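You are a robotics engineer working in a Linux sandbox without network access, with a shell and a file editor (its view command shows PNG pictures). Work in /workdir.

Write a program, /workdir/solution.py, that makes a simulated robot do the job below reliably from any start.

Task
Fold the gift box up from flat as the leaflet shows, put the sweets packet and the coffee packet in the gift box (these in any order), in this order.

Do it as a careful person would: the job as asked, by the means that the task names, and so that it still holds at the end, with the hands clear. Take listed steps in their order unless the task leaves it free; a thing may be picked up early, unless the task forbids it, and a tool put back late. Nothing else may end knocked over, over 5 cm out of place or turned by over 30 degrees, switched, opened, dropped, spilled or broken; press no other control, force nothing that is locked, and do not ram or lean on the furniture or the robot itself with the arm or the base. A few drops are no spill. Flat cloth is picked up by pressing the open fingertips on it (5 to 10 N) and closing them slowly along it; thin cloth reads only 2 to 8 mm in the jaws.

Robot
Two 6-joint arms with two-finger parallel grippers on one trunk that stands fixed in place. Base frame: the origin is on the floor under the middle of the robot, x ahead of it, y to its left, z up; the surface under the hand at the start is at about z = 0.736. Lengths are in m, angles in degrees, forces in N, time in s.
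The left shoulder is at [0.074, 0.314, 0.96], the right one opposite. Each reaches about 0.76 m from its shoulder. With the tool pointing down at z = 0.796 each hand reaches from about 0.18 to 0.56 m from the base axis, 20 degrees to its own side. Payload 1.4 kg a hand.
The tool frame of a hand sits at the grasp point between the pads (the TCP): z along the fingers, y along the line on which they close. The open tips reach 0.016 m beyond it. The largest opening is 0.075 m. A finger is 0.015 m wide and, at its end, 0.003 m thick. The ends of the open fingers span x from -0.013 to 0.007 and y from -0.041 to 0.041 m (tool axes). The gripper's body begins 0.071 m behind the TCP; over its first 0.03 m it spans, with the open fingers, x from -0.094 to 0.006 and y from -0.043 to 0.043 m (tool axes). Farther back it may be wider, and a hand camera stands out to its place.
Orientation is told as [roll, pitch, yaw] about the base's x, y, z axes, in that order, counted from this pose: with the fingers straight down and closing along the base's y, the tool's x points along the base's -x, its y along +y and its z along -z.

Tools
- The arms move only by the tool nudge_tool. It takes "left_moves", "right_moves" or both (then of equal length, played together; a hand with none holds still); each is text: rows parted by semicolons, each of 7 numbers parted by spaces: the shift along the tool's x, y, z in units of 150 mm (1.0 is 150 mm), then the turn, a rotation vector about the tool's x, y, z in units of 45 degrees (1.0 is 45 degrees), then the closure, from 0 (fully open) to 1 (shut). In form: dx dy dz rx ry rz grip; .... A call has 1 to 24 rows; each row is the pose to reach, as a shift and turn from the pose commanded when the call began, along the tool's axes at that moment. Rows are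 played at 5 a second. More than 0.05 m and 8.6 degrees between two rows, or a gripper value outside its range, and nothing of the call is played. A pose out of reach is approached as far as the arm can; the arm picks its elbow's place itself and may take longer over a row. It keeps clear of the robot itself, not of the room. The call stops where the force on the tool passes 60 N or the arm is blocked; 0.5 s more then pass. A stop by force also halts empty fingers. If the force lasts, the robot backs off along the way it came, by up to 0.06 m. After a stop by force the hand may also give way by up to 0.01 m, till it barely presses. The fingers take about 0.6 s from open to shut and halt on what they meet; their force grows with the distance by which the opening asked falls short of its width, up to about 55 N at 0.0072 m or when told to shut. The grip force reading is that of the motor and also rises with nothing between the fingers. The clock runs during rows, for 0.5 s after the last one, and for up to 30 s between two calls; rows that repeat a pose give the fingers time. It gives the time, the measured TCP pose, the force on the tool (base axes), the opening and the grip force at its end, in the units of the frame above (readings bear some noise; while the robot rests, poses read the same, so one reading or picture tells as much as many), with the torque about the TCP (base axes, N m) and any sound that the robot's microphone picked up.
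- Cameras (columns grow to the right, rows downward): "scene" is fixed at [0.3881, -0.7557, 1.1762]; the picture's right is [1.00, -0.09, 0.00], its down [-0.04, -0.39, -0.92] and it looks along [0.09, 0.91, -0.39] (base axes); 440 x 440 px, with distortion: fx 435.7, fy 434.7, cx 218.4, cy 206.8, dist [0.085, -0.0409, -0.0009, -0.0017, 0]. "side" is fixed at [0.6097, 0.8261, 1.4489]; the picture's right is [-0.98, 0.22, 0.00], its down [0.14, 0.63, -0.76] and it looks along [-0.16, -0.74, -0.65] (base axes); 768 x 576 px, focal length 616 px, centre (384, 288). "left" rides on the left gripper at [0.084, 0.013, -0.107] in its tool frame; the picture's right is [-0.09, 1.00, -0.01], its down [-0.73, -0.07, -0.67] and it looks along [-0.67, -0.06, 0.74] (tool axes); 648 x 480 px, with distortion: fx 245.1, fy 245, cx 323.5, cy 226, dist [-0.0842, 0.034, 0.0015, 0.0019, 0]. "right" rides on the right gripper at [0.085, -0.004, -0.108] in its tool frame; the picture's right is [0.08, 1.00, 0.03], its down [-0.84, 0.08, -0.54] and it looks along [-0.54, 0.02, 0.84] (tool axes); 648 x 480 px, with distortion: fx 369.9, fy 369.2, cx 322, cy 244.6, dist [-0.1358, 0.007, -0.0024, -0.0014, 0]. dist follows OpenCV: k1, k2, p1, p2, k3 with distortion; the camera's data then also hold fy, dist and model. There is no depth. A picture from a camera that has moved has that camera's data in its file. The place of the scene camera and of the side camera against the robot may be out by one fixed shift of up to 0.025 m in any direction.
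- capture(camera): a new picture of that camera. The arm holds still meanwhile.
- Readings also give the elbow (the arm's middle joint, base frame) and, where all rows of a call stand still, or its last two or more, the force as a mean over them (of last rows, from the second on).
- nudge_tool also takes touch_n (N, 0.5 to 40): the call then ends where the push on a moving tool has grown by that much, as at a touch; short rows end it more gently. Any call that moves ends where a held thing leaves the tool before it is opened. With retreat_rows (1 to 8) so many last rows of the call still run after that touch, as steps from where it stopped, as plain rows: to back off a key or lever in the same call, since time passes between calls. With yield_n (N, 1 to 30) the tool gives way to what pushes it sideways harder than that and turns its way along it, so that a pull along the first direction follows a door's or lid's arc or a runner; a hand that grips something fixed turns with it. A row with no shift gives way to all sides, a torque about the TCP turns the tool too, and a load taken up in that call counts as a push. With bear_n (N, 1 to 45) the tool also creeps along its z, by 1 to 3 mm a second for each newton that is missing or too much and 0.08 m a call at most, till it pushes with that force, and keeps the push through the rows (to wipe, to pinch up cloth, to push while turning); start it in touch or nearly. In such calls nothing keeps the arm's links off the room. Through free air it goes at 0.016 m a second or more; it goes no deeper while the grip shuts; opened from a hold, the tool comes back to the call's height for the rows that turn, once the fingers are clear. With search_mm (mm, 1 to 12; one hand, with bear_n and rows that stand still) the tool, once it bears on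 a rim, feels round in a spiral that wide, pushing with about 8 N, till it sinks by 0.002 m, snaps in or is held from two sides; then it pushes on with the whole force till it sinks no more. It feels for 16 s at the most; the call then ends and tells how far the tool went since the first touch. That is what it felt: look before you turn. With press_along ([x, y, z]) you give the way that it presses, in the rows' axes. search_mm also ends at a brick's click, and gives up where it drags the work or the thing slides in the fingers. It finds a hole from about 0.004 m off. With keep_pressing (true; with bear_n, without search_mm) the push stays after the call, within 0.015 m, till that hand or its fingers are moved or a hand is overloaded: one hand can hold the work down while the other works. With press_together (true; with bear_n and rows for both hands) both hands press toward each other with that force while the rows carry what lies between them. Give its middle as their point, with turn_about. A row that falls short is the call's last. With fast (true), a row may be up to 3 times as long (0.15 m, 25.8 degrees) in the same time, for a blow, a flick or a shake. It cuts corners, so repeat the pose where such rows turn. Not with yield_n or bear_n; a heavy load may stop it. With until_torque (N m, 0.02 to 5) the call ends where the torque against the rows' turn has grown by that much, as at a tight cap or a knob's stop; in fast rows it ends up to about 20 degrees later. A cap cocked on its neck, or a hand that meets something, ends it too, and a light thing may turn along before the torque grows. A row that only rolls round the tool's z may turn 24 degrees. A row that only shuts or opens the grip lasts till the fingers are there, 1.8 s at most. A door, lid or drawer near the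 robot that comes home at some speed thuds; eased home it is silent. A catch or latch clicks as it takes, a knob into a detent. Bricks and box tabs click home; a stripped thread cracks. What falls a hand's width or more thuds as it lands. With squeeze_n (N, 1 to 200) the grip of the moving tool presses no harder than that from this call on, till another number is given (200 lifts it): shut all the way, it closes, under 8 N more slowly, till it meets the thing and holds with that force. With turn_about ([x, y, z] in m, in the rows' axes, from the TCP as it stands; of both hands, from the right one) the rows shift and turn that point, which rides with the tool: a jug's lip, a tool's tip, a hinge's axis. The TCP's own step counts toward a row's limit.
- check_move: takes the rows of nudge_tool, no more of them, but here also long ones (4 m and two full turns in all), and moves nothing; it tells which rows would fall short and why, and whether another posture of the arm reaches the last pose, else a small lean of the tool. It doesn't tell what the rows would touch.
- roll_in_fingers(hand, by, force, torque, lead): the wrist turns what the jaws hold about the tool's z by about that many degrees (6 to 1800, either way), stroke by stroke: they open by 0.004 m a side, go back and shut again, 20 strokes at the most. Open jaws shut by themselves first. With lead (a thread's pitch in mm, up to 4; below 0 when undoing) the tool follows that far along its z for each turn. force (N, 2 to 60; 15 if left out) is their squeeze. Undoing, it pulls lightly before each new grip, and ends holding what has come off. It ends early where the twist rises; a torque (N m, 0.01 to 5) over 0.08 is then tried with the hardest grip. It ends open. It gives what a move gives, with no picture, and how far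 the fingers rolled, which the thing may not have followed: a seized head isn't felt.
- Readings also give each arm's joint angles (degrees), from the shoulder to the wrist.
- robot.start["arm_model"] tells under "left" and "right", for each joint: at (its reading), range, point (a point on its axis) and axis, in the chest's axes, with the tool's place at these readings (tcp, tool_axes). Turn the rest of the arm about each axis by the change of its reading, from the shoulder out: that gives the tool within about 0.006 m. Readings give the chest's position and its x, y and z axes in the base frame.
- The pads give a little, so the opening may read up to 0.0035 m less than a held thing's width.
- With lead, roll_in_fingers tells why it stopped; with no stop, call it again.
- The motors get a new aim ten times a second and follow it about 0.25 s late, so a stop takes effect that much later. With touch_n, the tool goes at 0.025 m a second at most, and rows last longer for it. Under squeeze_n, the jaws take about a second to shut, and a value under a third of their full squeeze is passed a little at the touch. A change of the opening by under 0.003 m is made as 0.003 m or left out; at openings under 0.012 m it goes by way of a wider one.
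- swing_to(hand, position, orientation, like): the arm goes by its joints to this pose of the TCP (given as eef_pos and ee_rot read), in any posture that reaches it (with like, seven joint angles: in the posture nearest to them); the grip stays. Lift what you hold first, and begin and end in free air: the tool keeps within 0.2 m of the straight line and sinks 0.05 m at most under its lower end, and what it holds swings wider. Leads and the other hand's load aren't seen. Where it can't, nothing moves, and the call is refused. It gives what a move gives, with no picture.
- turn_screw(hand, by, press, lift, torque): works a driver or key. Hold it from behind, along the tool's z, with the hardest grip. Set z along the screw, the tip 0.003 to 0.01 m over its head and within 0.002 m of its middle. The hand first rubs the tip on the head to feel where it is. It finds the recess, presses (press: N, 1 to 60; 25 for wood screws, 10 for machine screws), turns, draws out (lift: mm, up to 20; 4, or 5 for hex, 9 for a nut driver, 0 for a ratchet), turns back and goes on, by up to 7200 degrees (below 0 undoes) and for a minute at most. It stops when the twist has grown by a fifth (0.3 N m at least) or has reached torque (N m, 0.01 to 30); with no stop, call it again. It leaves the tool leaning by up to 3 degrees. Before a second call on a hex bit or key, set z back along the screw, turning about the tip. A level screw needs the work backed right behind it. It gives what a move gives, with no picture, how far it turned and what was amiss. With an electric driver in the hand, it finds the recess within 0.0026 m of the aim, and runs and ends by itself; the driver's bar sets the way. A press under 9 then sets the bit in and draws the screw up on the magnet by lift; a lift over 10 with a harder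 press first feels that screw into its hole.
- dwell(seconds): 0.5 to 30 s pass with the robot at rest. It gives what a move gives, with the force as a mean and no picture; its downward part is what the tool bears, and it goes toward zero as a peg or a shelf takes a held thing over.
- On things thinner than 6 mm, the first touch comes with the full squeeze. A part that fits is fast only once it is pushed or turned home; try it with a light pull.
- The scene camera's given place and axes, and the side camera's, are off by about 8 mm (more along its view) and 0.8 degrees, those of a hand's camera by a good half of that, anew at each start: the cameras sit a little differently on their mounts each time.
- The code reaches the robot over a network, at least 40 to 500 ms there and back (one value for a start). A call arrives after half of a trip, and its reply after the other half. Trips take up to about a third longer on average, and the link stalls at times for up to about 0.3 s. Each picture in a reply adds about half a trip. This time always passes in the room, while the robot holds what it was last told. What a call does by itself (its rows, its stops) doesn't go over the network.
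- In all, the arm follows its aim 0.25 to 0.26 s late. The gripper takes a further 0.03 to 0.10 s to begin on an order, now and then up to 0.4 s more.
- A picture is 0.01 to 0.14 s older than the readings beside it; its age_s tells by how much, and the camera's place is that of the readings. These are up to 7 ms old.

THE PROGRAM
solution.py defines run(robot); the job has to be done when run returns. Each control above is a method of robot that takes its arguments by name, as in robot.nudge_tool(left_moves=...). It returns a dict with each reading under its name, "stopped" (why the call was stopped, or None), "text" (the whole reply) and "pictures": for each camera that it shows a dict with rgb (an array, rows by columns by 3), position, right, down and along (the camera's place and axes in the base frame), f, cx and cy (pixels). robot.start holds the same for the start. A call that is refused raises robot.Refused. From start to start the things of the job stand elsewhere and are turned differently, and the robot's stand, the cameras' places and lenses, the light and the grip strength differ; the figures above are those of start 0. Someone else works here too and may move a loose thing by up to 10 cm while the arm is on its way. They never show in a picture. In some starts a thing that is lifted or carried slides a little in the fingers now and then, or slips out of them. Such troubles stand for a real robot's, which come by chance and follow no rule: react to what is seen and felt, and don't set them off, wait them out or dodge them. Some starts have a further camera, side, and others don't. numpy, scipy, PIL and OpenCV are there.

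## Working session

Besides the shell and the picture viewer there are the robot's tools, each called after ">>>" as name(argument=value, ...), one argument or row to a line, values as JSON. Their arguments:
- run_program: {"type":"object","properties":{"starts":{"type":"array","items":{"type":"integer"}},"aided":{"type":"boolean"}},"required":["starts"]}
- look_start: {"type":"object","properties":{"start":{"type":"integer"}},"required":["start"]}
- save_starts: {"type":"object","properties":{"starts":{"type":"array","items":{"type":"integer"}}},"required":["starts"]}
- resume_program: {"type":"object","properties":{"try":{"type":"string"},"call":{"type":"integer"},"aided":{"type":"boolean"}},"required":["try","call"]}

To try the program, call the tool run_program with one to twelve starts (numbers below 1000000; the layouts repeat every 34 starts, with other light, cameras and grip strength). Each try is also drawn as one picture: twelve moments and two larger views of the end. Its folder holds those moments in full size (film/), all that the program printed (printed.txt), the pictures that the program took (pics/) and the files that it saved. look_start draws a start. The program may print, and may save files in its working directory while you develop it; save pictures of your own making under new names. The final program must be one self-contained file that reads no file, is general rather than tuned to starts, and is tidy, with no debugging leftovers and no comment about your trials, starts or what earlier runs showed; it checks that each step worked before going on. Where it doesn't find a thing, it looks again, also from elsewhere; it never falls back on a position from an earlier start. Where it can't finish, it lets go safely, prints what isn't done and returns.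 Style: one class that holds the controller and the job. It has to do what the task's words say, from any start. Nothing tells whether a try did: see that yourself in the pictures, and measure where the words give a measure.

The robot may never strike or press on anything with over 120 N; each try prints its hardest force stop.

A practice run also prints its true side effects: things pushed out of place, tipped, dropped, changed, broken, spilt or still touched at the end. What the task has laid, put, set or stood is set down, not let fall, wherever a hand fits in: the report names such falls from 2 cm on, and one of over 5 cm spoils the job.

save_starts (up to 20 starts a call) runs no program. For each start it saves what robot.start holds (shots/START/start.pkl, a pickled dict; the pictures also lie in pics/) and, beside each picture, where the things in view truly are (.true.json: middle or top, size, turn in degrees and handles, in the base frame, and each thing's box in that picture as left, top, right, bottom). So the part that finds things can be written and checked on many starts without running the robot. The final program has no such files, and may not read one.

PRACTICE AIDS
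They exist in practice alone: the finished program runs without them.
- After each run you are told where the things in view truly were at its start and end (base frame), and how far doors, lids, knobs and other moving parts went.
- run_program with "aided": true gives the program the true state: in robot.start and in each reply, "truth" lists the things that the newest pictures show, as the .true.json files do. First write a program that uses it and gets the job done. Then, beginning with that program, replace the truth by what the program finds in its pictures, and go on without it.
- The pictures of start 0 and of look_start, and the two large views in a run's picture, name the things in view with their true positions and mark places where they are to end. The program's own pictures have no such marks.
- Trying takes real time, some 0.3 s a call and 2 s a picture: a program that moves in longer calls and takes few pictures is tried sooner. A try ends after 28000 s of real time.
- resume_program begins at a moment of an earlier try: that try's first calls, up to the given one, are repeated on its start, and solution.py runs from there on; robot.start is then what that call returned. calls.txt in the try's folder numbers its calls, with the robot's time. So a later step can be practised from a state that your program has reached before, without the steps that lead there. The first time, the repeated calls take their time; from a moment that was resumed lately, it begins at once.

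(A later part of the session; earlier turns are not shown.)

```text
truly, at the end (base frame, m): gift box middle [0.39, 0.002, 0.739], turned -89.0 degrees; sweets packet middle [0.381, 0.049, 0.756], turned 2.0 degrees; gift box inside top [0.394, 0.002, 0.74], turned -89.0 degrees; coffee packet middle [0.389, -0.044, 0.758], turned 1.0 degrees; gift box right wall top middle [0.392, -0.103, 0.797], turned to 87.4 degrees (shut 90.0, open 0.0); gift box left wall top middle [0.387, 0.108, 0.797], turned to 92.7 degrees (shut 90.0, open 0.0); gift box right outer wall middle [0.392, -0.106, 0.768], turned to 89.5 degrees (shut 90.0, open 0.0); gift box right inner wall middle [0.392, -0.099, 0.769], turned to 91.9 degrees (shut 90.0, open 0.0); gift box left outer wall middle [0.387, 0.111, 0.768], turned to 89.5 degrees (shut 90.0, open 0.0); gift box right front ear middle [0.355, -0.103, 0.767], turned to 89.6 degrees (shut 90.0, open 0.0); gift box right back ear middle [0.429, -0.102, 0.767], turned to 89.6 degrees (shut 90.0, open 0.0); gift box left inner wall middle [0.387, 0.104, 0.768], turned to 86.6 degrees (shut 90.0, open 0.0); gift box left back ear middle [0.424, 0.108, 0.767], turned to 89.6 degrees (shut 90.0, open 0.0); gift box front wall middle [0.323, 0.001, 0.768], turned to 89.4 degrees (shut 90.0, open 0.0); gift box back wall middle [0.456, 0.004, 0.768], turned to 89.2 degrees (shut 90.0, open 0.0); leaflet middle [0.679, -0.265, 0.87], turned -109.0 degrees
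truly, parts that move: gift box left front ear turns from 90 (shut) to 0 (open) degrees: 0 at the start, -28.9 to 147 on the way, 89.6 at the end; gift box left wall top turns from 90 (shut) to 0 (open) degrees: 0 at the start, 0 to 98.6 on the way, 92.7 at the end; gift box left inner wall turns from 90 (shut) to 0 (open) degrees: 0 at the start, 0 to 108.6 on the way, 86.6 at the end; gift box left outer wall turns from 90 (shut) to 0 (open) degrees: 0 at the start, 0 to 90.4 on the way, 89.5 at the end; gift box right front ear turns from 90 (shut) to 0 (open) degrees: 0 at the start, -28.9 to 149.4 on the way, 89.6 at the end; gift box front wall turns from 90 (shut) to 0 (open) degrees: 0 at the start, -0.1 to 148.9 on the way, 89.4 at the end; gift box left back ear turns from 90 (shut) to 0 (open) degrees: 0 at the start, 0 to 155.1 on the way, 89.6 at the end; gift box right outer wall turns from 90 (shut) to 0 (open) degrees: 0 at the start, 0 to 90.4 on the way, 89.5 at the end
The box is folded and both packets are in it.

start 200: the program ran to its end; ended at 788 s after 528 calls; force stops 0; side effects: none; picture: runs/147_start200/film.png
truly, at the start (base frame, m): gift box middle [0.488, -0.143, 0.735], turned -144.0 degrees; sweets packet middle [0.359, 0.059, 0.749], turned -170.0 degrees; gift box inside top [0.491, -0.147, 0.736], turned -144.0 degrees; coffee packet middle [0.347, -0.496, 0.751], turned 176.0 degrees; gift box right inner wall middle [0.325, -0.262, 0.735], turned to 0.0 degrees (shut 90.0, open 0.0); gift box right front ear middle [0.324, -0.146, 0.735], turned to 0.0 degrees (shut 90.0, open 0.0); gift box right wall top middle [0.351, -0.243, 0.735], turned to 0.0 degrees (shut 90.0, open 0.0); gift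 box front wall middle [0.432, -0.066, 0.735], turned to 0.0 degrees (shut 90.0, open 0.0); gift box right outer wall middle [0.377, -0.224, 0.735], turned to 0.0 degrees (shut 90.0, open 0.0); gift box right back ear middle [0.435, -0.299, 0.735], turned to 0.0 degrees (shut 90.0, open 0.0); gift box left front ear middle [0.542, 0.012, 0.735], turned to 0.0 degrees (shut 90.0, open 0.0); gift box back wall middle [0.545, -0.221, 0.735], turned to 0.0 degrees (shut 90.0, open 0.0); gift box left outer wall middle [0.6, -0.062, 0.735], turned to 0.0 degrees (shut 90.0, open 0.0); gift box left wall top middle [0.626, -0.043, 0.735], turned to 0.0 degrees (shut 90.0, open 0.0); gift box left inner wall middle [0.651, -0.025, 0.735], turned to 0.0 degrees (shut 90.0, open 0.0)
truly, at the end (base frame, m): gift box middle [0.378, -0.011, 0.735], turned -91.0 degrees; sweets packet middle [0.373, 0.038, 0.752], turned 179.0 degrees; coffee packet middle [0.371, -0.059, 0.754], turned 179.0 degrees; gift box right wall top middle [0.377, -0.116, 0.793], turned to 92.5 degrees (shut 90.0, open 0.0); gift box left wall top middle [0.38, 0.094, 0.793], turned to 92.4 degrees (shut 90.0, open 0.0); gift box right outer wall middle [0.377, -0.12, 0.764], turned to 89.5 degrees (shut 90.0, open 0.0); gift box right inner wall middle [0.377, -0.113, 0.764], turned to 86.8 degrees (shut 90.0, open 0.0); gift box left outer wall middle [0.38, 0.097, 0.764], turned to 89.5 degrees (shut 90.0, open 0.0); gift box right front ear middle [0.34, -0.116, 0.763], turned to 89.6 degrees (shut 90.0, open 0.0); gift box right back ear middle [0.414, -0.117, 0.763], turned to 89.6 degrees (shut 90.0, open 0.0); gift box left inner wall middle [0.38, 0.09, 0.764], turned to 86.9 degrees (shut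 90.0, open 0.0); gift box left back ear middle [0.417, 0.093, 0.763], turned to 89.6 degrees (shut 90.0, open 0.0); gift box left front ear middle [0.343, 0.094, 0.763], turned to 89.6 degrees (shut 90.0, open 0.0); gift box front wall middle [0.312, -0.01, 0.764], turned to 89.4 degrees (shut 90.0, open 0.0); gift box back wall middle [0.445, -0.012, 0.764], turned to 89.5 degrees (shut 90.0, open 0.0); leaflet middle [0.772, -0.31, 0.866], turned -99.0 degrees
truly, parts that move: gift box right inner wall turns from 90 (shut) to 0 (open) degrees: 0 at the start, 0 to 105.4 on the way, 86.8 at the end; gift box right front ear turns from 90 (shut) to 0 (open) degrees: 0 at the start, -26.7 to 145.9 on the way, 89.6 at the end; gift box right wall top turns from 90 (shut) to 0 (open) degrees: 0 at the start, 0 to 99.3 on the way, 92.5 at the end; gift box front wall turns from 90 (shut) to 0 (open) degrees: 0 at the start, 0 to 147.8 on the way, 89.4 at the end; gift box right outer wall turns from 90 (shut) to 0 (open) degrees: 0 at the start, 0 to 90.4 on the way, 89.5 at the end; gift box right back ear turns from 90 (shut) to 0 (open) degrees: 0 at the start, 0 to 157.5 on the way, 89.6 at the end; gift box left front ear turns from 90 (shut) to 0 (open) degrees: 0 at the start, -26.7 to 137.1 on the way, 89.6 at the end; gift box back wall turns from 90 (shut) to 0 (open) degrees: 0 at the start, 0 to 114.6 on the way, 89.5 at the end
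The box is folded and both packets are in it.

start 201: the program ran to its end; ended at 1084 s after 585 calls; force stops 0; side effects: none; picture: runs/147_start201/film.png
truly, at the start (base frame, m): gift box middle [0.435, -0.21, 0.751], turned -27.0 degrees; sweets packet middle [0.596, 0.13, 0.765], turned 97.0 degrees; gift box inside top [0.437, -0.206, 0.753], turned -27.0 degrees; coffee packet middle [0.409, -0.51, 0.768], turned -1.0 degrees; gift box front wall middle [0.392, -0.295, 0.751], turned to 0.0 degrees (shut 90.0, open 0.0); gift box left front ear middle [0.272, -0.233, 0.751], turned to 0.0 degrees (shut 90.0, open 0.0); gift box right front ear middle [0.513, -0.354, 0.751], turned to 0.0 degrees (shut 90.0, open 0.0)
truly, at the end (base frame, m): gift box middle [0.393, 0.006, 0.751], turned 89.0 degrees; sweets packet middle [0.389, 0.052, 0.768], turned 180.0 degrees; coffee packet middle [0.39, -0.039, 0.771], turned -1.0 degrees; gift box left wall top middle [0.391, -0.1, 0.809], turned to 87.8 degrees (shut 90.0, open 0.0); gift box right wall top middle [0.395, 0.111, 0.809], turned to 91.6 degrees (shut 90.0, open 0.0); gift box left outer wall middle [0.391, -0.103, 0.78], turned to 89.5 degrees (shut 90.0, open 0.0); gift box left inner wall middle [0.391, -0.096, 0.781], turned to 91.5 degrees (shut 90.0, open 0.0); gift box left front ear middle [0.428, -0.1, 0.779], turned to 89.6 degrees (shut 90.0, open 0.0); gift box right outer wall middle [0.395, 0.114, 0.78], turned to 89.5 degrees (shut 90.0, open 0.0); gift box left back ear middle [0.354, -0.099, 0.779], turned to 89.6 degrees (shut 90.0, open 0.0); gift box right inner wall middle [0.395, 0.107, 0.78], turned to 87.7 degrees (shut 90.0, open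 0.0); gift box right back ear middle [0.358, 0.111, 0.779], turned to 89.6 degrees (shut 90.0, open 0.0); gift box right front ear middle [0.432, 0.11, 0.779], turned to 89.6 degrees (shut 90.0, open 0.0); gift box front wall middle [0.46, 0.004, 0.78], turned to 89.3 degrees (shut 90.0, open 0.0); gift box back wall middle [0.326, 0.007, 0.78], turned to 89.5 degrees (shut 90.0, open 0.0); leaflet middle [0.786, -0.077, 0.882], turned -89.0 degrees
truly, parts that move: gift box front wall turns from 90 (shut) to 0 (open) degrees: 0 at the start, 0 to 112.9 on the way, 89.3 at the end; gift box left front ear turns from 90 (shut) to 0 (open) degrees: 0 at the start, 0 to 158.6 on the way, 89.6 at the end; gift box right front ear turns from 90 (shut) to 0 (open) degrees: 0 at the start, 0 to 156.4 on the way, 89.6 at the end; gift box left back ear turns from 90 (shut) to 0 (open) degrees: 0 at the start, -14.3 to 150.1 on the way, 89.6 at the end; gift box left outer wall turns from 90 (shut) to 0 (open) degrees: 0 at the start, 0 to 90.5 on the way, 89.5 at the end; gift box left wall top turns from 90 (shut) to 0 (open) degrees: 0 at the start, 0 to 99.5 on the way, 87.8 at the end; gift box back wall turns from 90 (shut) to 0 (open) degrees: 0 at the start, 0 to 144.3 on the way, 89.5 at the end; gift box left inner wall turns from 90 (shut) to 0 (open) degrees: 0 at the start, 0 to 108.4 on the way, 91.5 at the end
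The box is folded and both packets are in it.

start 202: the program ran to its end; ended at 801 s after 568 calls; force stops 0; side effects: none; picture: runs/147_start202/film.png
truly, at the start (base frame, m): gift box middle [0.446, -0.021, 0.737], turned -130.0 degrees; sweets packet middle [0.374, 0.245, 0.751], turned -59.0 degrees; gift box inside top [0.449, -0.023, 0.738], turned -130.0 degrees; coffee packet middle [0.405, -0.425, 0.752], turned -47.0 degrees; gift box front wall middle [0.372, 0.041, 0.737], turned to 0.0 degrees (shut 90.0, open 0.0); gift box right front ear middle [0.287, -0.064, 0.737], turned to 0.0 degrees (shut 90.0, open 0.0); gift box right inner wall middle [0.317, -0.176, 0.737], turned to 0.0 degrees (shut 90.0, open 0.0); gift box right wall top middle [0.337, -0.151, 0.737], turned to 0.0 degrees (shut 90.0, open 0.0); gift box right outer wall middle [0.358, -0.126, 0.737], turned to 0.0 degrees (shut 90.0, open 0.0); gift box right back ear middle [0.432, -0.184, 0.737], turned to 0.0 degrees (shut 90.0, open 0.0); gift box left front ear middle [0.459, 0.143, 0.737], turned to 0.0 degrees (shut 90.0, open 0.0); gift box left outer wall middle [0.533, 0.085, 0.737], turned to 0.0 degrees (shut 90.0, open 0.0); gift box back wall middle [0.519, -0.082, 0.737], turned to 0.0 degrees (shut 90.0, open 0.0); gift box left wall top middle [0.554, 0.11, 0.737], turned to 0.0 degrees (shut 90.0, open 0.0); gift box left inner wall middle [0.574, 0.135, 0.737], turned to 0.0 degrees (shut 90.0, open 0.0); gift box left back ear middle [0.604, 0.023, 0.737], turned to 0.0 degrees (shut 90.0, open 0.0)
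truly, at the end (base frame, m): gift box middle [0.386, 0.001, 0.737], turned -91.0 degrees; sweets packet middle [0.385, 0.048, 0.754], turned -1.0 degrees; coffee packet middle [0.384, -0.044, 0.755], turned -1.0 degrees; gift box right wall top middle [0.384, -0.104, 0.795], turned to 90.2 degrees (shut 90.0, open 0.0); gift box left wall top middle [0.388, 0.107, 0.795], turned to 88.8 degrees (shut 90.0, open 0.0); gift box right outer wall middle [0.384, -0.107, 0.766], turned to 89.5 degrees (shut 90.0, open 0.0); gift box right inner wall middle [0.384, -0.1, 0.766], turned to 89.0 degrees (shut 90.0, open 0.0); gift box left outer wall middle [0.388, 0.11, 0.766], turned to 89.5 degrees (shut 90.0, open 0.0); gift box right back ear middle [0.421, -0.104, 0.765], turned to 89.6 degrees (shut 90.0, open 0.0); gift box right front ear middle [0.347, -0.103, 0.765], turned to 89.6 degrees (shut 90.0, open 0.0); gift box left inner wall middle [0.388, 0.103, 0.766], turned to 90.5 degrees (shut 90.0, open 0.0); gift box left front ear middle [0.351, 0.107, 0.765], turned to 89.6 degrees (shut 90.0, open 0.0); gift box left back ear middle [0.425, 0.106, 0.765], turned to 89.6 degrees (shut 90.0, open 0.0); gift box back wall middle [0.453, 0.0, 0.766], turned to 89.2 degrees (shut 90.0, open 0.0); gift box front wall middle [0.319, 0.003, 0.766], turned to 89.4 degrees (shut 90.0, open 0.0)
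truly, parts that move: gift box front wall turns from 90 (shut) to 0 (open) degrees: 0 at the start, 0 to 148.4 on the way, 89.4 at the end; gift box right front ear turns from 90 (shut) to 0 (open) degrees: 0 at the start, -27.8 to 145.7 on the way, 89.6 at the end; gift box right inner wall turns from 90 (shut) to 0 (open) degrees: 0 at the start, 0 to 109.3 on the way, 89 at the end; gift box right wall top turns from 90 (shut) to 0 (open) degrees: 0 at the start, 0 to 99.3 on the way, 90.2 at the end; gift box right outer wall turns from 90 (shut) to 0 (open) degrees: 0 at the start, 0 to 90.4 on the way, 89.5 at the end; gift box right back ear turns from 90 (shut) to 0 (open) degrees: 0 at the start, 0 to 156 on the way, 89.6 at the end; gift box left front ear turns from 90 (shut) to 0 (open) degrees: 0 at the start, -27.8 to 149 on the way, 89.6 at the end; gift box left outer wall turns from 90 (shut) to 0 (open) degrees: 0 at the start, 0 to 90.4 on the way, 89.5 at the end
The box is folded and both packets are in it.

start 203: the program ran to its end; ended at 799 s after 549 calls; force stops 0; side effects: none; picture: runs/147_start203/film.png
truly, at the start (base frame, m): gift box middle [0.329, 0.083, 0.743], turned 98.0 degrees; sweets packet middle [0.345, 0.382, 0.757], turned -107.0 degrees; gift box inside top [0.325, 0.083, 0.745], turned 98.0 degrees; coffee packet middle [0.55, -0.303, 0.758], turned 66.0 degrees; gift box right inner wall middle [0.301, 0.283, 0.743], turned to 0.0 degrees (shut 90.0, open 0.0); gift box left inner wall middle [0.358, -0.116, 0.743], turned to 0.0 degrees (shut 90.0, open 0.0); gift box right wall top middle [0.305, 0.251, 0.743], turned to 0.0 degrees (shut 90.0, open 0.0); gift box left wall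 top middle [0.353, -0.085, 0.743], turned to 0.0 degrees (shut 90.0, open 0.0); gift box left back ear middle [0.255, -0.063, 0.743], turned to 0.0 degrees (shut 90.0, open 0.0); gift box right outer wall middle [0.31, 0.219, 0.743], turned to 0.0 degrees (shut 90.0, open 0.0); gift box right front ear middle [0.404, 0.23, 0.743], turned to 0.0 degrees (shut 90.0, open 0.0); gift box left outer wall middle [0.349, -0.053, 0.743], turned to 0.0 degrees (shut 90.0, open 0.0); gift box right back ear middle [0.217, 0.203, 0.743], turned to 0.0 degrees (shut 90.0, open 0.0)
truly, at the end (base frame, m): gift box middle [0.388, 0.005, 0.743], turned 92.0 degrees; sweets packet middle [0.384, 0.05, 0.76], turned -178.0 degrees; gift box inside top [0.384, 0.005, 0.745], turned 92.0 degrees; coffee packet middle [0.389, -0.04, 0.761], turned 2.0 degrees; gift box left wall top middle [0.391, -0.1, 0.801], turned to 91.1 degrees (shut 90.0, open 0.0); gift box right wall top middle [0.385, 0.11, 0.801], turned to 91.5 degrees (shut 90.0, open 0.0); gift box left outer wall middle [0.391, -0.103, 0.773], turned to 89.5 degrees (shut 90.0, open 0.0); gift box left inner wall middle [0.391, -0.096, 0.773], turned to 88.1 degrees (shut 90.0, open 0.0); gift box right outer wall middle [0.385, 0.114, 0.773], turned to 89.5 degrees (shut 90.0, open 0.0); gift box left front ear middle [0.428, -0.099, 0.772], turned to 89.6 degrees (shut 90.0, open 0.0); gift box left back ear middle [0.354, -0.101, 0.771], turned to 89.6 degrees (shut 90.0, open 0.0); gift box right inner wall middle [0.385, 0.106, 0.773], turned to 87.8 degrees (shut 90.0, open 0.0); gift box right front ear middle [0.422, 0.111, 0.772], turned to 89.6 degrees (shut 90.0, open 0.0); gift box right back ear middle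 [0.348, 0.109, 0.771], turned to 89.6 degrees (shut 90.0, open 0.0); gift box front wall middle [0.455, 0.007, 0.773], turned to 89.2 degrees (shut 90.0, open 0.0); gift box back wall middle [0.321, 0.003, 0.773], turned to 89.4 degrees (shut 90.0, open 0.0)
truly, parts that move: gift box right inner wall turns from 90 (shut) to 0 (open) degrees: 0 at the start, 0 to 106.6 on the way, 87.8 at the end; gift box left inner wall turns from 90 (shut) to 0 (open) degrees: 0 at the start, 0 to 109 on the way, 88.1 at the end; gift box right wall top turns from 90 (shut) to 0 (open) degrees: 0 at the start, 0 to 98.4 on the way, 91.5 at the end; gift box left wall top turns from 90 (shut) to 0 (open) degrees: 0 at the start, 0 to 98.7 on the way, 91.1 at the end; gift box left back ear turns from 90 (shut) to 0 (open) degrees: 0 at the start, -23.9 to 148.2 on the way, 89.6 at the end; gift box right outer wall turns from 90 (shut) to 0 (open) degrees: 0 at the start, 0 to 90.4 on the way, 89.5 at the end; gift box right front ear turns from 90 (shut) to 0 (open) degrees: 0 at the start, 0 to 156.8 on the way, 89.6 at the end; gift box left outer wall turns from 90 (shut) to 0 (open) degrees: 0 at the start, 0 to 90.4 on the way, 89.5 at the end
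Setback with packing the packets: the sweets packet has slipped out
The box is folded and both packets are in it.

start 214: the program ran to its end; ended at 925 s after 609 calls; force stops 0; side effects: none; picture: runs/147_start214/film.png
truly, at the start (base frame, m): gift box middle [0.431, -0.025, 0.747], turned -32.0 degrees; sweets packet middle [0.373, 0.372, 0.761], turned 62.0 degrees; gift box inside top [0.433, -0.021, 0.749], turned -32.0 degrees; coffee packet middle [0.383, -0.257, 0.762], turned 35.0 degrees; gift box left back ear middle [0.368, 0.127, 0.747], turned to 0.0 degrees (shut 90.0, open 0.0); gift box front wall middle [0.38, -0.105, 0.747], turned to 0.0 degrees (shut 90.0, open 0.0); gift box left front ear middle [0.267, -0.032, 0.747], turned to 0.0 degrees (shut 90.0, open 0.0); gift box left wall top middle [0.288, 0.067, 0.747], turned to 0.0 degrees (shut 90.0, open 0.0); gift box left inner wall middle [0.261, 0.084, 0.747], turned to 0.0 degrees (shut 90.0, open 0.0); gift box left outer wall middle [0.315, 0.049, 0.747], turned to 0.0 degrees (shut 90.0, open 0.0); gift box back wall middle [0.483, 0.056, 0.747], turned to 0.0 degrees (shut 90.0, open 0.0); gift box right front ear middle [0.494, -0.176, 0.747], turned to 0.0 degrees (shut 90.0, open 0.0); gift box right outer wall middle [0.547, -0.098, 0.747], turned to 0.0 degrees (shut 90.0, open 0.0); gift box right wall top middle [0.575, -0.116, 0.747], turned to 0.0 degrees (shut 90.0, open 0.0); gift box right inner wall middle [0.601, -0.133, 0.747], turned to 0.0 degrees (shut 90.0, open 0.0); gift box right back ear middle [0.596, -0.017, 0.747], turned to 0.0 degrees (shut 90.0, open 0.0)
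truly, at the end (base frame, m): gift box middle [0.388, 0.002, 0.747], turned -89.0 degrees; sweets packet middle [0.38, 0.051, 0.764], turned 1.0 degrees; gift box inside top [0.392, 0.002, 0.749], turned -89.0 degrees; coffee packet middle [0.389, -0.046, 0.765], turned 1.0 degrees; gift box right wall top middle [0.391, -0.103, 0.806], turned to 85.0 degrees (shut 90.0, open 0.0); gift box left wall top middle [0.386, 0.107, 0.805], turned to 92.2 degrees (shut 90.0, open 0.0); gift box right outer wall middle [0.391, -0.106, 0.777], turned to 89.5 degrees (shut 90.0, open 0.0); gift box right inner wall middle [0.391, -0.099, 0.777], turned to 94.2 degrees (shut 90.0, open 0.0); gift box left outer wall middle [0.386, 0.111, 0.777], turned to 89.5 degrees (shut 90.0, open 0.0); gift box right front ear middle [0.354, -0.104, 0.775], turned to 89.6 degrees (shut 90.0, open 0.0); gift box right back ear middle [0.428, -0.102, 0.775], turned to 89.6 degrees (shut 90.0, open 0.0); gift box left inner wall middle [0.386, 0.103, 0.777], turned to 87.1 degrees (shut 90.0, open 0.0); gift box left back ear middle [0.423, 0.108, 0.775], turned to 89.6 degrees (shut 90.0, open 0.0); gift box left front ear middle [0.349, 0.106, 0.775], turned to 89.6 degrees (shut 90.0, open 0.0); gift box front wall middle [0.322, 0.0, 0.776], turned to 89.4 degrees (shut 90.0, open 0.0); gift box back wall middle [0.455, 0.004, 0.776], turned to 89.3 degrees (shut 90.0, open 0.0)
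truly, parts that move: gift box left back ear turns from 90 (shut) to 0 (open) degrees: 0 at the start, 0 to 158.7 on the way, 89.6 at the end; gift box front wall turns from 90 (shut) to 0 (open) degrees: 0 at the start, 0 to 150.5 on the way, 89.4 at the end; gift box left front ear turns from 90 (shut) to 0 (open) degrees: 0 at the start, -35.7 to 142.1 on the way, 89.6 at the end; gift box left wall top turns from 90 (shut) to 0 (open) degrees: 0 at the start, 0 to 98.4 on the way, 92.2 at the end; gift box left inner wall turns from 90 (shut) to 0 (open) degrees: 0 at the start, 0 to 105.4 on the way, 87.1 at the end; gift box left outer wall turns from 90 (shut) to 0 (open) degrees: 0 at the start, 0 to 89.8 on the way, 89.5 at the end; gift box back wall turns from 90 (shut) to 0 (open) degrees: 0 at the start, 0 to 114 on the way, 89.3 at the end; gift box right front ear turns from 90 (shut) to 0 (open) degrees: 0 at the start, -35.7 to 142.7 on the way, 89.6 at the end
The box is folded and both packets are in it.

start 223: the program ran to its end; ended at 989 s after 693 calls; force stops 0; side effects: none; picture: runs/147_start223/film.png
truly, at the start (base frame, m): gift box middle [0.496, -0.136, 0.738], turned 57.0 degrees; sweets packet middle [0.616, 0.179, 0.751], turned -137.0 degrees; gift box inside top [0.493, -0.133, 0.74], turned 57.0 degrees; coffee packet middle [0.678, -0.342, 0.753], turned 69.0 degrees; gift box left inner wall middle [0.385, -0.304, 0.738], turned to 0.0 degrees (shut 90.0, open 0.0); gift box left wall top middle [0.403, -0.278, 0.738], turned to 0.0 degrees (shut 90.0, open 0.0); gift box left outer wall middle [0.421, -0.25, 0.738], turned to 0.0 degrees (shut 90.0, open 0.0); gift box left front ear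 middle [0.501, -0.3, 0.738], turned to 0.0 degrees (shut 90.0, open 0.0); gift box left back ear middle [0.344, -0.196, 0.738], turned to 0.0 degrees (shut 90.0, open 0.0)
truly, at the end (base frame, m): gift box middle [0.394, -0.004, 0.738], turned 90.0 degrees; sweets packet middle [0.385, 0.043, 0.754], turned 180.0 degrees; gift box inside top [0.39, -0.004, 0.74], turned 90.0 degrees; coffee packet middle [0.392, -0.048, 0.756], turned -1.0 degrees; gift box left wall top middle [0.393, -0.109, 0.796], turned to 90.4 degrees (shut 90.0, open 0.0); gift box right wall top middle [0.395, 0.101, 0.796], turned to 87.6 degrees (shut 90.0, open 0.0); gift box left outer wall middle [0.393, -0.112, 0.767], turned to 89.5 degrees (shut 90.0, open 0.0); gift box right outer wall middle [0.395, 0.105, 0.767], turned to 89.5 degrees (shut 90.0, open 0.0); gift box left inner wall middle [0.393, -0.105, 0.768], turned to 88.9 degrees (shut 90.0, open 0.0); gift box right inner wall middle [0.395, 0.098, 0.768], turned to 91.7 degrees (shut 90.0, open 0.0); gift box left back ear middle [0.356, -0.109, 0.766], turned to 89.6 degrees (shut 90.0, open 0.0); gift box left front ear middle [0.431, -0.109, 0.766], turned to 89.6 degrees (shut 90.0, open 0.0); gift box right back ear middle [0.358, 0.101, 0.766], turned to 89.6 degrees (shut 90.0, open 0.0); gift box right front ear middle [0.432, 0.101, 0.766], turned to 89.6 degrees (shut 90.0, open 0.0); gift box back wall middle [0.327, -0.003, 0.767], turned to 89.4 degrees (shut 90.0, open 0.0); gift box front wall middle [0.461, -0.004, 0.767], turned to 89.3 degrees (shut 90.0, open 0.0)
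truly, parts that move: gift box left inner wall turns from 90 (shut) to 0 (open) degrees: 0 at the start, 0 to 107.1 on the way, 88.9 at the end; gift box left wall top turns from 90 (shut) to 0 (open) degrees: 0 at the start, 0 to 99.4 on the way, 90.4 at the end; gift box left outer wall turns from 90 (shut) to 0 (open) degrees: 0 at the start, 0 to 90.5 on the way, 89.5 at the end; gift box left front ear turns from 90 (shut) to 0 (open) degrees: 0 at the start, 0 to 161.3 on the way, 89.6 at the end; gift box left back ear turns from 90 (shut) to 0 (open) degrees: 0 at the start, -8.7 to 152.6 on the way, 89.6 at the end; gift box right back ear turns from 90 (shut) to 0 (open) degrees: 0 at the start, -8.7 to 148 on the way, 89.6 at the end; gift box back wall turns from 90 (shut) to 0 (open) degrees: 0 at the start, 0 to 142.1 on the way, 89.4 at the end; gift box right outer wall turns from 90 (shut) to 0 (open) degrees: 0 at the start, 0 to 90.4 on the way, 89.5 at the end
The box is folded and both packets are in it.
```

```bash
cd /workdir && ls runs | tail -20 && cat runs/147_start196/printed.txt | tail -30 && ls runs/147_start196 && cmp solution.py tmp/cand_147.py && echo same
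```

```text
141_start189
141_start190
141_start191
141_start192
143_start189
144_start189
145_start189
146_start189
147_start194
147_start195
147_start196
147_start197
147_start198
147_start199
147_start200
147_start201
147_start202
147_start203
147_start214
147_start223
Stopped: creasing the near wall did not succeed. Not done: raise walls, fold ears, fold ends, pack packets
calls.txt
film
film.png
pics
printed.txt
solution.py
same
```

```bash
cd /workdir && cat src/e_fold.py
```

```text
    # ---------------------------------------------------------------- the long walls

    def at(self, place, turn, opening=None, force=(0, 0, 0), point=TIP):
        """A way point given in the box frame."""
        box = self.on_table(self.place())
        return key(carry(box, place), box[:3, :3] @ turn, opening, box[:3, :3] @ force, point)

    def prying(self, side, wall, roll, width=68, effort=0):
        """A way point with one fingertip on the floor and the other rolled up with the wall's edge."""
        return self.at((wall * (WALL_CREASE + WALL_HEIGHT - width), side * 45, CARD),
                       rot(-wall * roll * Y) @ across(side, 0), 45, (-wall * 14 * effort, 0, -36 - 20 * effort),
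                       fingertip(-side * wall, width))

    def land_beside_edge(self, side, wall, margin, tilt):
        """Sets one fingertip on the table against a flat wall's edge, and then the other on the floor."""
        edge = WALL_CREASE + WALL_HEIGHT * cos(self.angle("wall", wall))

        def beside(gap, lean, push, press):
            return self.at((wall * (edge + gap), side * 45, 0), rot(wall * lean * Y) @ across(side, 0), OPEN,
                           (-wall * push, 0, -press), fingertip(side * wall, OPEN))

        landed = beside(margin, 6, 0, 3)
        self.travel({side: raised(landed, 70)})
        self.move(side, raised(landed, 10), step=10, free=True)
        self.move(side, landed, beside(-3, 6, 2, 3), step=4, hold=1)
        self.note("slid", side)
        self.move(side, changed(beside(0, tilt, 0, 35), point=TIP), step=4, force_step=6, hold=1)
        self.note("tilt", side)

    def break_crease(self, side, wall):
        """Lifts a flat wall a little: one finger pins the floor, the other bears on the edge and rolls up."""
        margin, tilt, effort = PRIES[sum(self.slips.values()) % len(PRIES)]
        before = self.angle("wall", wall)
        self.slips[side] += 1
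        self.land_beside_edge(side, wall, margin, tilt)
        self.doubt([("wall", wall)], [15], range(0, 60, 2))
        self.move(side, self.aim(side, opening=45), hold=3, squeeze_n=16)
        self.note("pre", side)
        rolls = [self.prying(side, wall, roll, self.width(side), effort)
                 for roll in np.r_[0:10:2, np.linspace(10, 30, int(8 + 18 * effort))]]
        self.move(side, *rolls[:3], force_step=6)
        self.note("sq", side)
        self.move(side, *rolls[3:], hold=15, squeeze_n=19 + 6 * effort)
        self.note("roll", side)
        self.move(side, changed(self.prying(side, wall, 16, self.width(side)), force=-15 * Z), force_step=6)
        self.grip(side, OPEN)
        self.move(side, raised(self.aim(side), 3), force_step=8)
        self.look()
        if self.angle("wall", wall) > before + 3:
            self.slips[side] -= 1

    @staticmethod
    def wall_span(angle, depth):
        """The opening at which the jaws just hold a wall; below 82 degrees it lies slantwise in them."""
        slant = np.maximum(0, 82 - angle)
        return CARD / cos(slant) + depth * tan(slant)

    def astride(self, side, wall, angle, depth=26, slack=(0, 0), lowest=None, press=0):
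        """A way point with the jaws round a wall's edge: shut, or with slack outside and inside it."""
        lean = rot(wall * (90 - max(angle, 82)) * Y)
        turn = lean @ across(side)
        width = min(OPEN, self.wall_span(angle, depth) + sum(slack))
        crease = wall * WALL_CREASE, side * 60, CARD / 2
        edge = crease + rot(wall * (90 - angle) * Y) @ (wall * CARD / 2, 0, WALL_HEIGHT)
        place = edge + lean @ (wall * (slack[0] - width / 2), 0, -depth)
        if lowest is not None:
            place += lean[:, 2] * (lowest - place[2] + np.abs(turn[2, :2]) @ (6, width / 2 + 3.3)) / lean[2, 2]
        return self.at(place, turn, width if any(slack) else 0, -press * Z)

    def wedge_up(self, side, wall):
        """Shuts the jaws on a slanting wall, which sets it upright, and creases it beyond that."""
        angle = self.angle("wall", wall)
        depth = min(30, WALL_HEIGHT * sin(angle) - 2)
        around = self.astride(side, wall, angle, depth, (12, 15), lowest=1)
        self.travel({side: raised(around, 70)})
        self.doubt([("wall", wall)], [60], range(0, 110, 3))
        self.move(side, raised(around, 9), step=12, free=True)
        self.move(side, around, self.astride(side, wall, angle, depth, (-4, 28), lowest=1), step=5, hold=2)
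        self.note("down", side)
        self.state[SLOT["box"]] -= 3 * wall * rot(self.place()[2] * Z) @ X
        self.move(side, self.astride(side, wall, angle, depth, lowest=1), hold=4, squeeze_n=30)
        self.note("sq", side)
        angles = np.arange(angle, 82, 0.25)
        rows = np.cumsum(np.maximum(-np.gradient(self.wall_span(angles, depth)) / 2, 0.25 / 4))
        self.move(side, *(self.astride(side, wall, passed, depth)
                          for passed in np.interp(np.arange(1, rows[-1] + 1), rows, angles)), hold=2)
        self.note("up", side)
        self.move(side, *(self.astride(side, wall, passed, depth, press=5) for passed in np.linspace(82, 114, 7)),
                  hold=14, squeeze_n=60)
        self.note("114", side)
        if not 1 < self.width(side) < 8:
            self.slips[side] += 1
            raise RuntimeError("the wall has slipped out of the jaws")
        self.move(side, *(self.astride(side, wall, passed, depth) for passed in np.linspace(110, 88, 5)))
        for_other_wall = self.station(side * self.sideways(), 105 if wall == FAR else 70)
        self.draw_box(side, wall, self.station() if self.stands(-wall) else for_other_wall, depth)
        self.note("drawn", side)
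        self.grip(side, 40)
        self.look()

    def draw_box(self, side, wall, goal, depth=26):
        """Draws the box to a place by the wall in the jaws; it is turned near the robot."""
        start = self.place()
        turning = abs(sin(start[2]))
        midway = goal[0] - 30 * turning, goal[1] + (side * 100 - goal[1]) * turning, start[2]
        path = []
        for place in np.linspace(midway, goal, 2 + int(abs(start[2]) / 8)):
            self.state[SLOT["box"]] = place
            path.append(self.astride(side, wall, 88, depth))
        self.move(side, *path, step=15)

    def stands(self, wall):
        return self.angle("wall", wall) > 42

    def turn_frame_round(self):
        """The blank is the same from both ends, so its frame may be taken either way round."""
        self.state[SLOT["box"][2]] -= np.copysign(180, self.place()[2])
        for wall, angle in [(wall, self.angle("wall", -wall)) for wall in WALLS]:
            self.assume(("wall", wall), angle, 1)

    def strain(self, side, wall):
        """How awkward it is for a hand to raise a wall where the blank lies now."""
        ends = [self.prying(side, wall, roll) for roll in (-6, 32)]
        ends += [self.astride(side, wall, angle, 14) for angle in (15, 118)]
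        if self.stands(wall) or not self.reaches(side, *ends):
            return np.inf
        spot = ends[0].pose[:2, 3]
        stretch = abs(length(spot - self.arms[side].points[0, :2]) - 380)
        too_near = max(0, max(290, self.table_edge + 10 + 0.18 * abs(spot[1])) - spot[0])
        begun = self.angle("wall", wall) > 6
        return stretch + 4 * too_near + 1.5 * abs(self.place()[2]) + 45 * self.slips[side] - 200 * begun

    def raise_wall(self):
        """Takes the handiest of the long walls a step further."""
        options = []
        for turned in (True, False):
            self.turn_frame_round()
            options += [(self.strain(side, wall), turned, side, wall) for side, wall in product(SIDES, WALLS)]
        strain, turned, side, wall = min(options)
        if np.isinf(strain) or self.place()[0] < min(self.table_edge + 40, self.station()[0] - 25):
            self.shift_blank()
            return
        if turned:
            self.turn_frame_round()
        self.note(f"{WALL_NAME[wall]} {strain:.0f} {turned}", side)
        self.stand_aside(-side)
        if self.angle("wall", wall) < np.interp(sum(self.slips.values()), (1, 2, 16), (11, 18, 11)):
            self.break_crease(side, wall)
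        else:
            self.wedge_up(side, wall)

    def hold(self, side, wall, y=0):
        """Has one hand hold the box down at its station by a wall, which it keeps upright."""
        if self.holder != (side, wall):
            self.release()
            angle = self.angle("wall", wall)
            around = self.astride(side, wall, angle, slack=(14, 18))
            self.travel({side: raised(around, 55)})
            self.doubt([("wall", wall)], [88], range(30, 120, 3))
            self.move(side, around, free=True)
            self.move(side, self.astride(side, wall, angle), hold=4, squeeze_n=50)
            self.move(side, *(self.astride(side, wall, passed) for passed in np.linspace(angle, 88, 8)))
            self.note("pinched", side)
            self.holder = side, wall
        elif length(self.place() - self.station(y)) < 15 and self.width(side) > 1:
            return
        if not 1 < self.width(side) < 8:
            raise RuntimeError("the wall is not in the jaws")
        self.draw_box(side, wall, self.station(y))
        self.move(side, self.astride(side, wall, 88, press=8), hold=1)
        self.look()

    def follow_holder(self):
        """The held box has moved as far as the hand that holds it."""
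        self.state[SLOT["box"][:2]] = self.anchor + carry(self.tool(self.holder[0]), TIP)[:2]

    def push(self, side, *way_points, **options):
        """Works on the held box, while the holding arm braces itself."""
        braced = self.aim(-side, force=-way_points[-1].force * (0.8, 0.8, 0) - 10 * Z)
        self.move_both({side: way_points, -side: [self.aim(-side)] * (len(way_points) - 1) + [braced]}, **options)
        self.follow_holder()

    def release(self):
        if self.holder:
            self.hold(*self.holder)
            (side, wall), self.holder = self.holder, None
            self.doubt([("wall", wall)], [80], range(30, 120, 3))
            self.move(side, self.aim(side, opening=38, force=0 * Z), hold=2)
            self.look()

    def push_wall_over(self, wall):
        """Folds a wall far inward, so that it springs back no farther than upright."""
        self.hold(RIGHT, -wall)

        def behind(angle, push=0, clear=0):
            x, z = (WALL_HEIGHT * cos(angle) + 7, 44) if angle < 90 else (47 * cos(angle), 47 * sin(angle))
            force = push * np.array([-wall * sin(angle), 0, cos(angle)])
            return self.at((wall * (WALL_CREASE + x + clear), 50, CARD + z), across(LEFT), 0, force)

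        start = self.angle("wall", wall)
        self.travel({LEFT: raised(behind(start, clear=12), 50)})
        self.doubt([("wall", wall)], [86], range(30, 120, 3))
        for side in SIDES:
            self.doubt([("ear", wall, side)], [-10], range(-51, 6, 3))
        self.move(LEFT, behind(start, clear=12), free=True)
        self.push(LEFT, behind(start), behind(95, 3), step=6)
        for push in np.linspace(4, 18, 12):
            x, _, z = carry(inverse(self.on_table(self.place())) @ self.tool(LEFT), TIP)
            reached = np.arctan2(z - CARD, wall * x - WALL_CREASE) / RAD
            self.note(f"at{reached:.0f} f{push:.0f}", LEFT)
            if reached > (145 if start < 72 else 149):
                break
            self.push(LEFT, behind(max(reached + 8, 100), push), step=5, force_step=2)
        self.push(LEFT, self.aim(LEFT), hold=15)
        self.note("over", LEFT)
        self.push(LEFT, *(behind(angle, 1) for angle in np.linspace(140, 80, 6)), behind(80, clear=8))
        self.look()

    # ---------------------------------------------------------------- the ears and the ends

    def fold_ear(self, wall, side):
        """Pushes an ear far round, so that it springs back to stand across the box's end."""
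        self.hold(-side, wall)
        lean = rot(wall * (90 - max(75, self.angle("wall", wall))) * Y)

        def behind(angle):
            offset = lean @ rot(side * wall * angle * Z) @ (wall * (5 + 8 * abs(sin(angle))), side * 40, 38)
            return self.at((wall * WALL_CREASE, side * EAR_CREASE, CARD / 2) + offset, across(side, 22), 0)

        start = self.angle("ear", wall, side) - 25
        self.travel({side: raised(behind(start), 50)})
        self.doubt([("ear", wall, side)], [88], range(-51, 130, 3))
        self.move(side, behind(start), free=True)
        self.move(side, *(behind(angle) for angle in np.linspace(start, 155, 18)), hold=18)
        self.note("ear", side)
        self.move(side, *(behind(angle) for angle in range(145, 55, -15)))
        self.look()

    def at_end(self, side, out, height, lean, opening=0, force=(0, 0), finger=1):
        """A way point for the outer (1) or inner (-1) fingertip, the hand leaning out over the end."""
        return self.at((3 * max(0, lean - 45) - 8, side * out, height), rot(-side * lean * X) @ facing(0), opening,
                       (0, side * force[0], force[1]), fingertip(side * finger, opening))

    def doubt_end(self, side):
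        shapes = (0, 0), (20, 25), (20, 55), (18, 82), (55, 10), (55, 35), (50, 60), (90, 5)
        self.doubt([(part, side) for part in ("outer", "top", "inner")], (90, 75, 103),
                   [(outer, *shape) for outer in range(0, 71, 5) for shape in shapes] + [(85, 75, 103), (90, 75, 103)])

    def raise_end(self, side, bent):
        """Tips the box to get a finger under its end flap, and pushes the outer wall upright.

        A straight flap is first swung up by its end, until it stays raised enough to reach the outer wall.
        """
        held, under = self.aim(-side), 160 if bent else 215
        self.travel({side: self.at_end(side, 280, 90, 55)})
        self.move_both({-side: [raised(held, 35)], side: [self.at_end(side, 255, 12, 55)]}, free=True)
        self.follow_holder()
        self.move(side, self.at_end(side, under, 6, 55), step=12)
        self.move_both({-side: [held], side: [self.at_end(side, under - 10, 28, 55)]}, step=8)
        self.note("lift", side)
        if not bent:
            self.push(side, *(self.at_end(side, *spot, 55) for spot in ((185, 60), (152, 82), (128, 88))),
                      step=10, hold=10)
            self.note("swung", side)
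            self.push(side, *(self.at_end(side, *spot, 55) for spot in ((165, 72), (195, 40), (160, 17))), step=12)
            self.note("back", side)
        self.push(side, self.at_end(side, 146, 29, 55), self.at_end(side, 130, 41, 55),
                  self.at_end(side, END_CREASE, 44, 55, force=(-3, 0)), step=8, hold=15)
        self.note("upright", side)

    def rolling(self, side, bend):
        """A way point with one finger on the inner wall, bent over so far, and one backing the outer wall."""
        out = END_CREASE - END_TOP * sin(bend / 2) - 41 * sin(bend) + CARD * cos(bend)
        height = CARD / 2 + END_HEIGHT + END_TOP * cos(bend / 2) + 41 * cos(bend) + CARD * sin(bend)
        lean = np.interp(bend, (0, 90, 130), (45, 25, 0))
        return self.at_end(side, out, height, lean, (117 - out) / cos(lean),
                           (-2.5 * cos(bend), -2.5 * sin(bend)), finger=-1)

    def roll_straight_end(self, side):
        self.push(side, self.at_end(side, 118, 60, 50), self.at_end(side, 120, 97, 45), step=10)
        self.push(side, *(self.rolling(side, bend) for bend in np.arange(0, 136, 3.75)), hold=4)

    def roll_sprung_end(self, side):
        """One finger stands the outer wall up, the other plunges down close to it, which bends the top crease most."""
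        self.travel({side: self.at_end(side, 185, 100, 45, 60)})
        self.move(side, self.at_end(side, 180, 22, 45, 60), free=True)
        self.push(side, self.at_end(side, 140, 28, 45, 60), self.at_end(side, END_CREASE, 42, 40, 48, (-3, 0)), step=10)
        plunge = (END_CREASE, 50, 38, 33, (-3, 0)), (109, 35, 20, 28, (-2, -5)), (111, 20, 0, 28, (0, -3))
        self.push(side, *(self.at_end(side, *stage) for stage in plunge), step=4, turn_step=3, hold=3)

    def roll_end_over(self, side):
        """Stands the outer wall up and rolls the inner wall over the ears, also if it was bent before."""
        lying = self.angle("outer", side) < 25
        bent = self.angle("top", side) + self.angle("inner", side) > 60
        if lying:
            self.fold_ears(side)
        self.hold(-side, FAR, -side * 50)
        self.doubt_end(side)
        if lying or not bent:
            self.raise_end(side, bent)
        if not (lying and bent):
            (self.roll_sprung_end if bent else self.roll_straight_end)(side)
            self.note("rolled", side)
            self.push(side, self.at_end(side, 114, 14, 0, 36, (0, -3)), step=4, hold=6)
            self.note("deep", side)
            if self.width(side) > 44:
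                raise RuntimeError("the inner wall has jammed")
            self.seat_tabs(side)
        self.look()

    def seat_tabs(self, side):
        """Shuts the jaws slowly while they stroke down the double wall, so that its tabs catch in their slots."""
        def astride(height, opening, push=0):
            return self.at_end(side, 107 + opening / 2, height, 0, opening, (0, -push))

        self.move(side, *(self.at_end(side, 114, 12, 0, opening, (0, -2)) for opening in np.linspace(33, 13.2, 7)),
                  hold=2)
        self.note("narrow", side)
        for delay in (2, 3, 1) * 3:
            if self.clicks:
                break
            self.move(side, astride(26, 13.2, -4), step=8, hold=2)
            self.note("top", side)
            stroke = enumerate(np.linspace((24, -2), (10, 3), 5))
            self.move(side, *(astride(height, 13.2 if row < delay else 9.3, push) for row, (height, push) in stroke),
                      hold=3, squeeze_n=16)
            self.note("stroke", side)
            self.move(side, astride(14, 9.3), astride(14, 13.2), hold=2, squeeze_n=200)
        self.move(side, astride(14, 26), hold=2)

    def press_end_home(self, side):
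        """Presses on a rolled end's top, the fingertips staggered across its inner edge, until the tabs click."""
        tops = [self.at((0, side * (END_CREASE - inset), END_HEIGHT + 4), facing(side * 35), 11) for inset in (8, 12)]
        self.withdraw({side: raised(tops[0], 25)})
        landed = False
        for top, press in zip(tops, (19, 15)):
            self.move(side, raised(top, 8), free=True)
            self.move(side, top, changed(top, force=-press * Z), force_step=2.5, hold=8)
            self.note("press", side)
            landed |= self.lag(side)[2] < 20
            self.move(side, top, raised(top, 8), force_step=6)
        if landed and self.clicks:
            self.note_locked(side)
        else:
            self.doubt_end(side)
        self.look()

    def stays_rolled(self, side):
        return self.clicks or self.angle("outer", side) > 75

    def lock_end(self, side):
        self.achieve(f"rolling the {SIDE_NAME[side]} end over", lambda: self.stays_rolled(side),
                     lambda: self.roll_end_over(side), 6)
        self.hold(-side, FAR, -side * 50)
        self.press_end_home(side)
        if self.stays_rolled(side) and not self.clicks:
            self.withdraw({side: self.at_end(side, 122, 85, 0, 35)})
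            self.doubt_end(side)
            self.move(side, self.at_end(side, 120, 20, 0, 35), step=8)
            self.seat_tabs(side)
            self.look()
```

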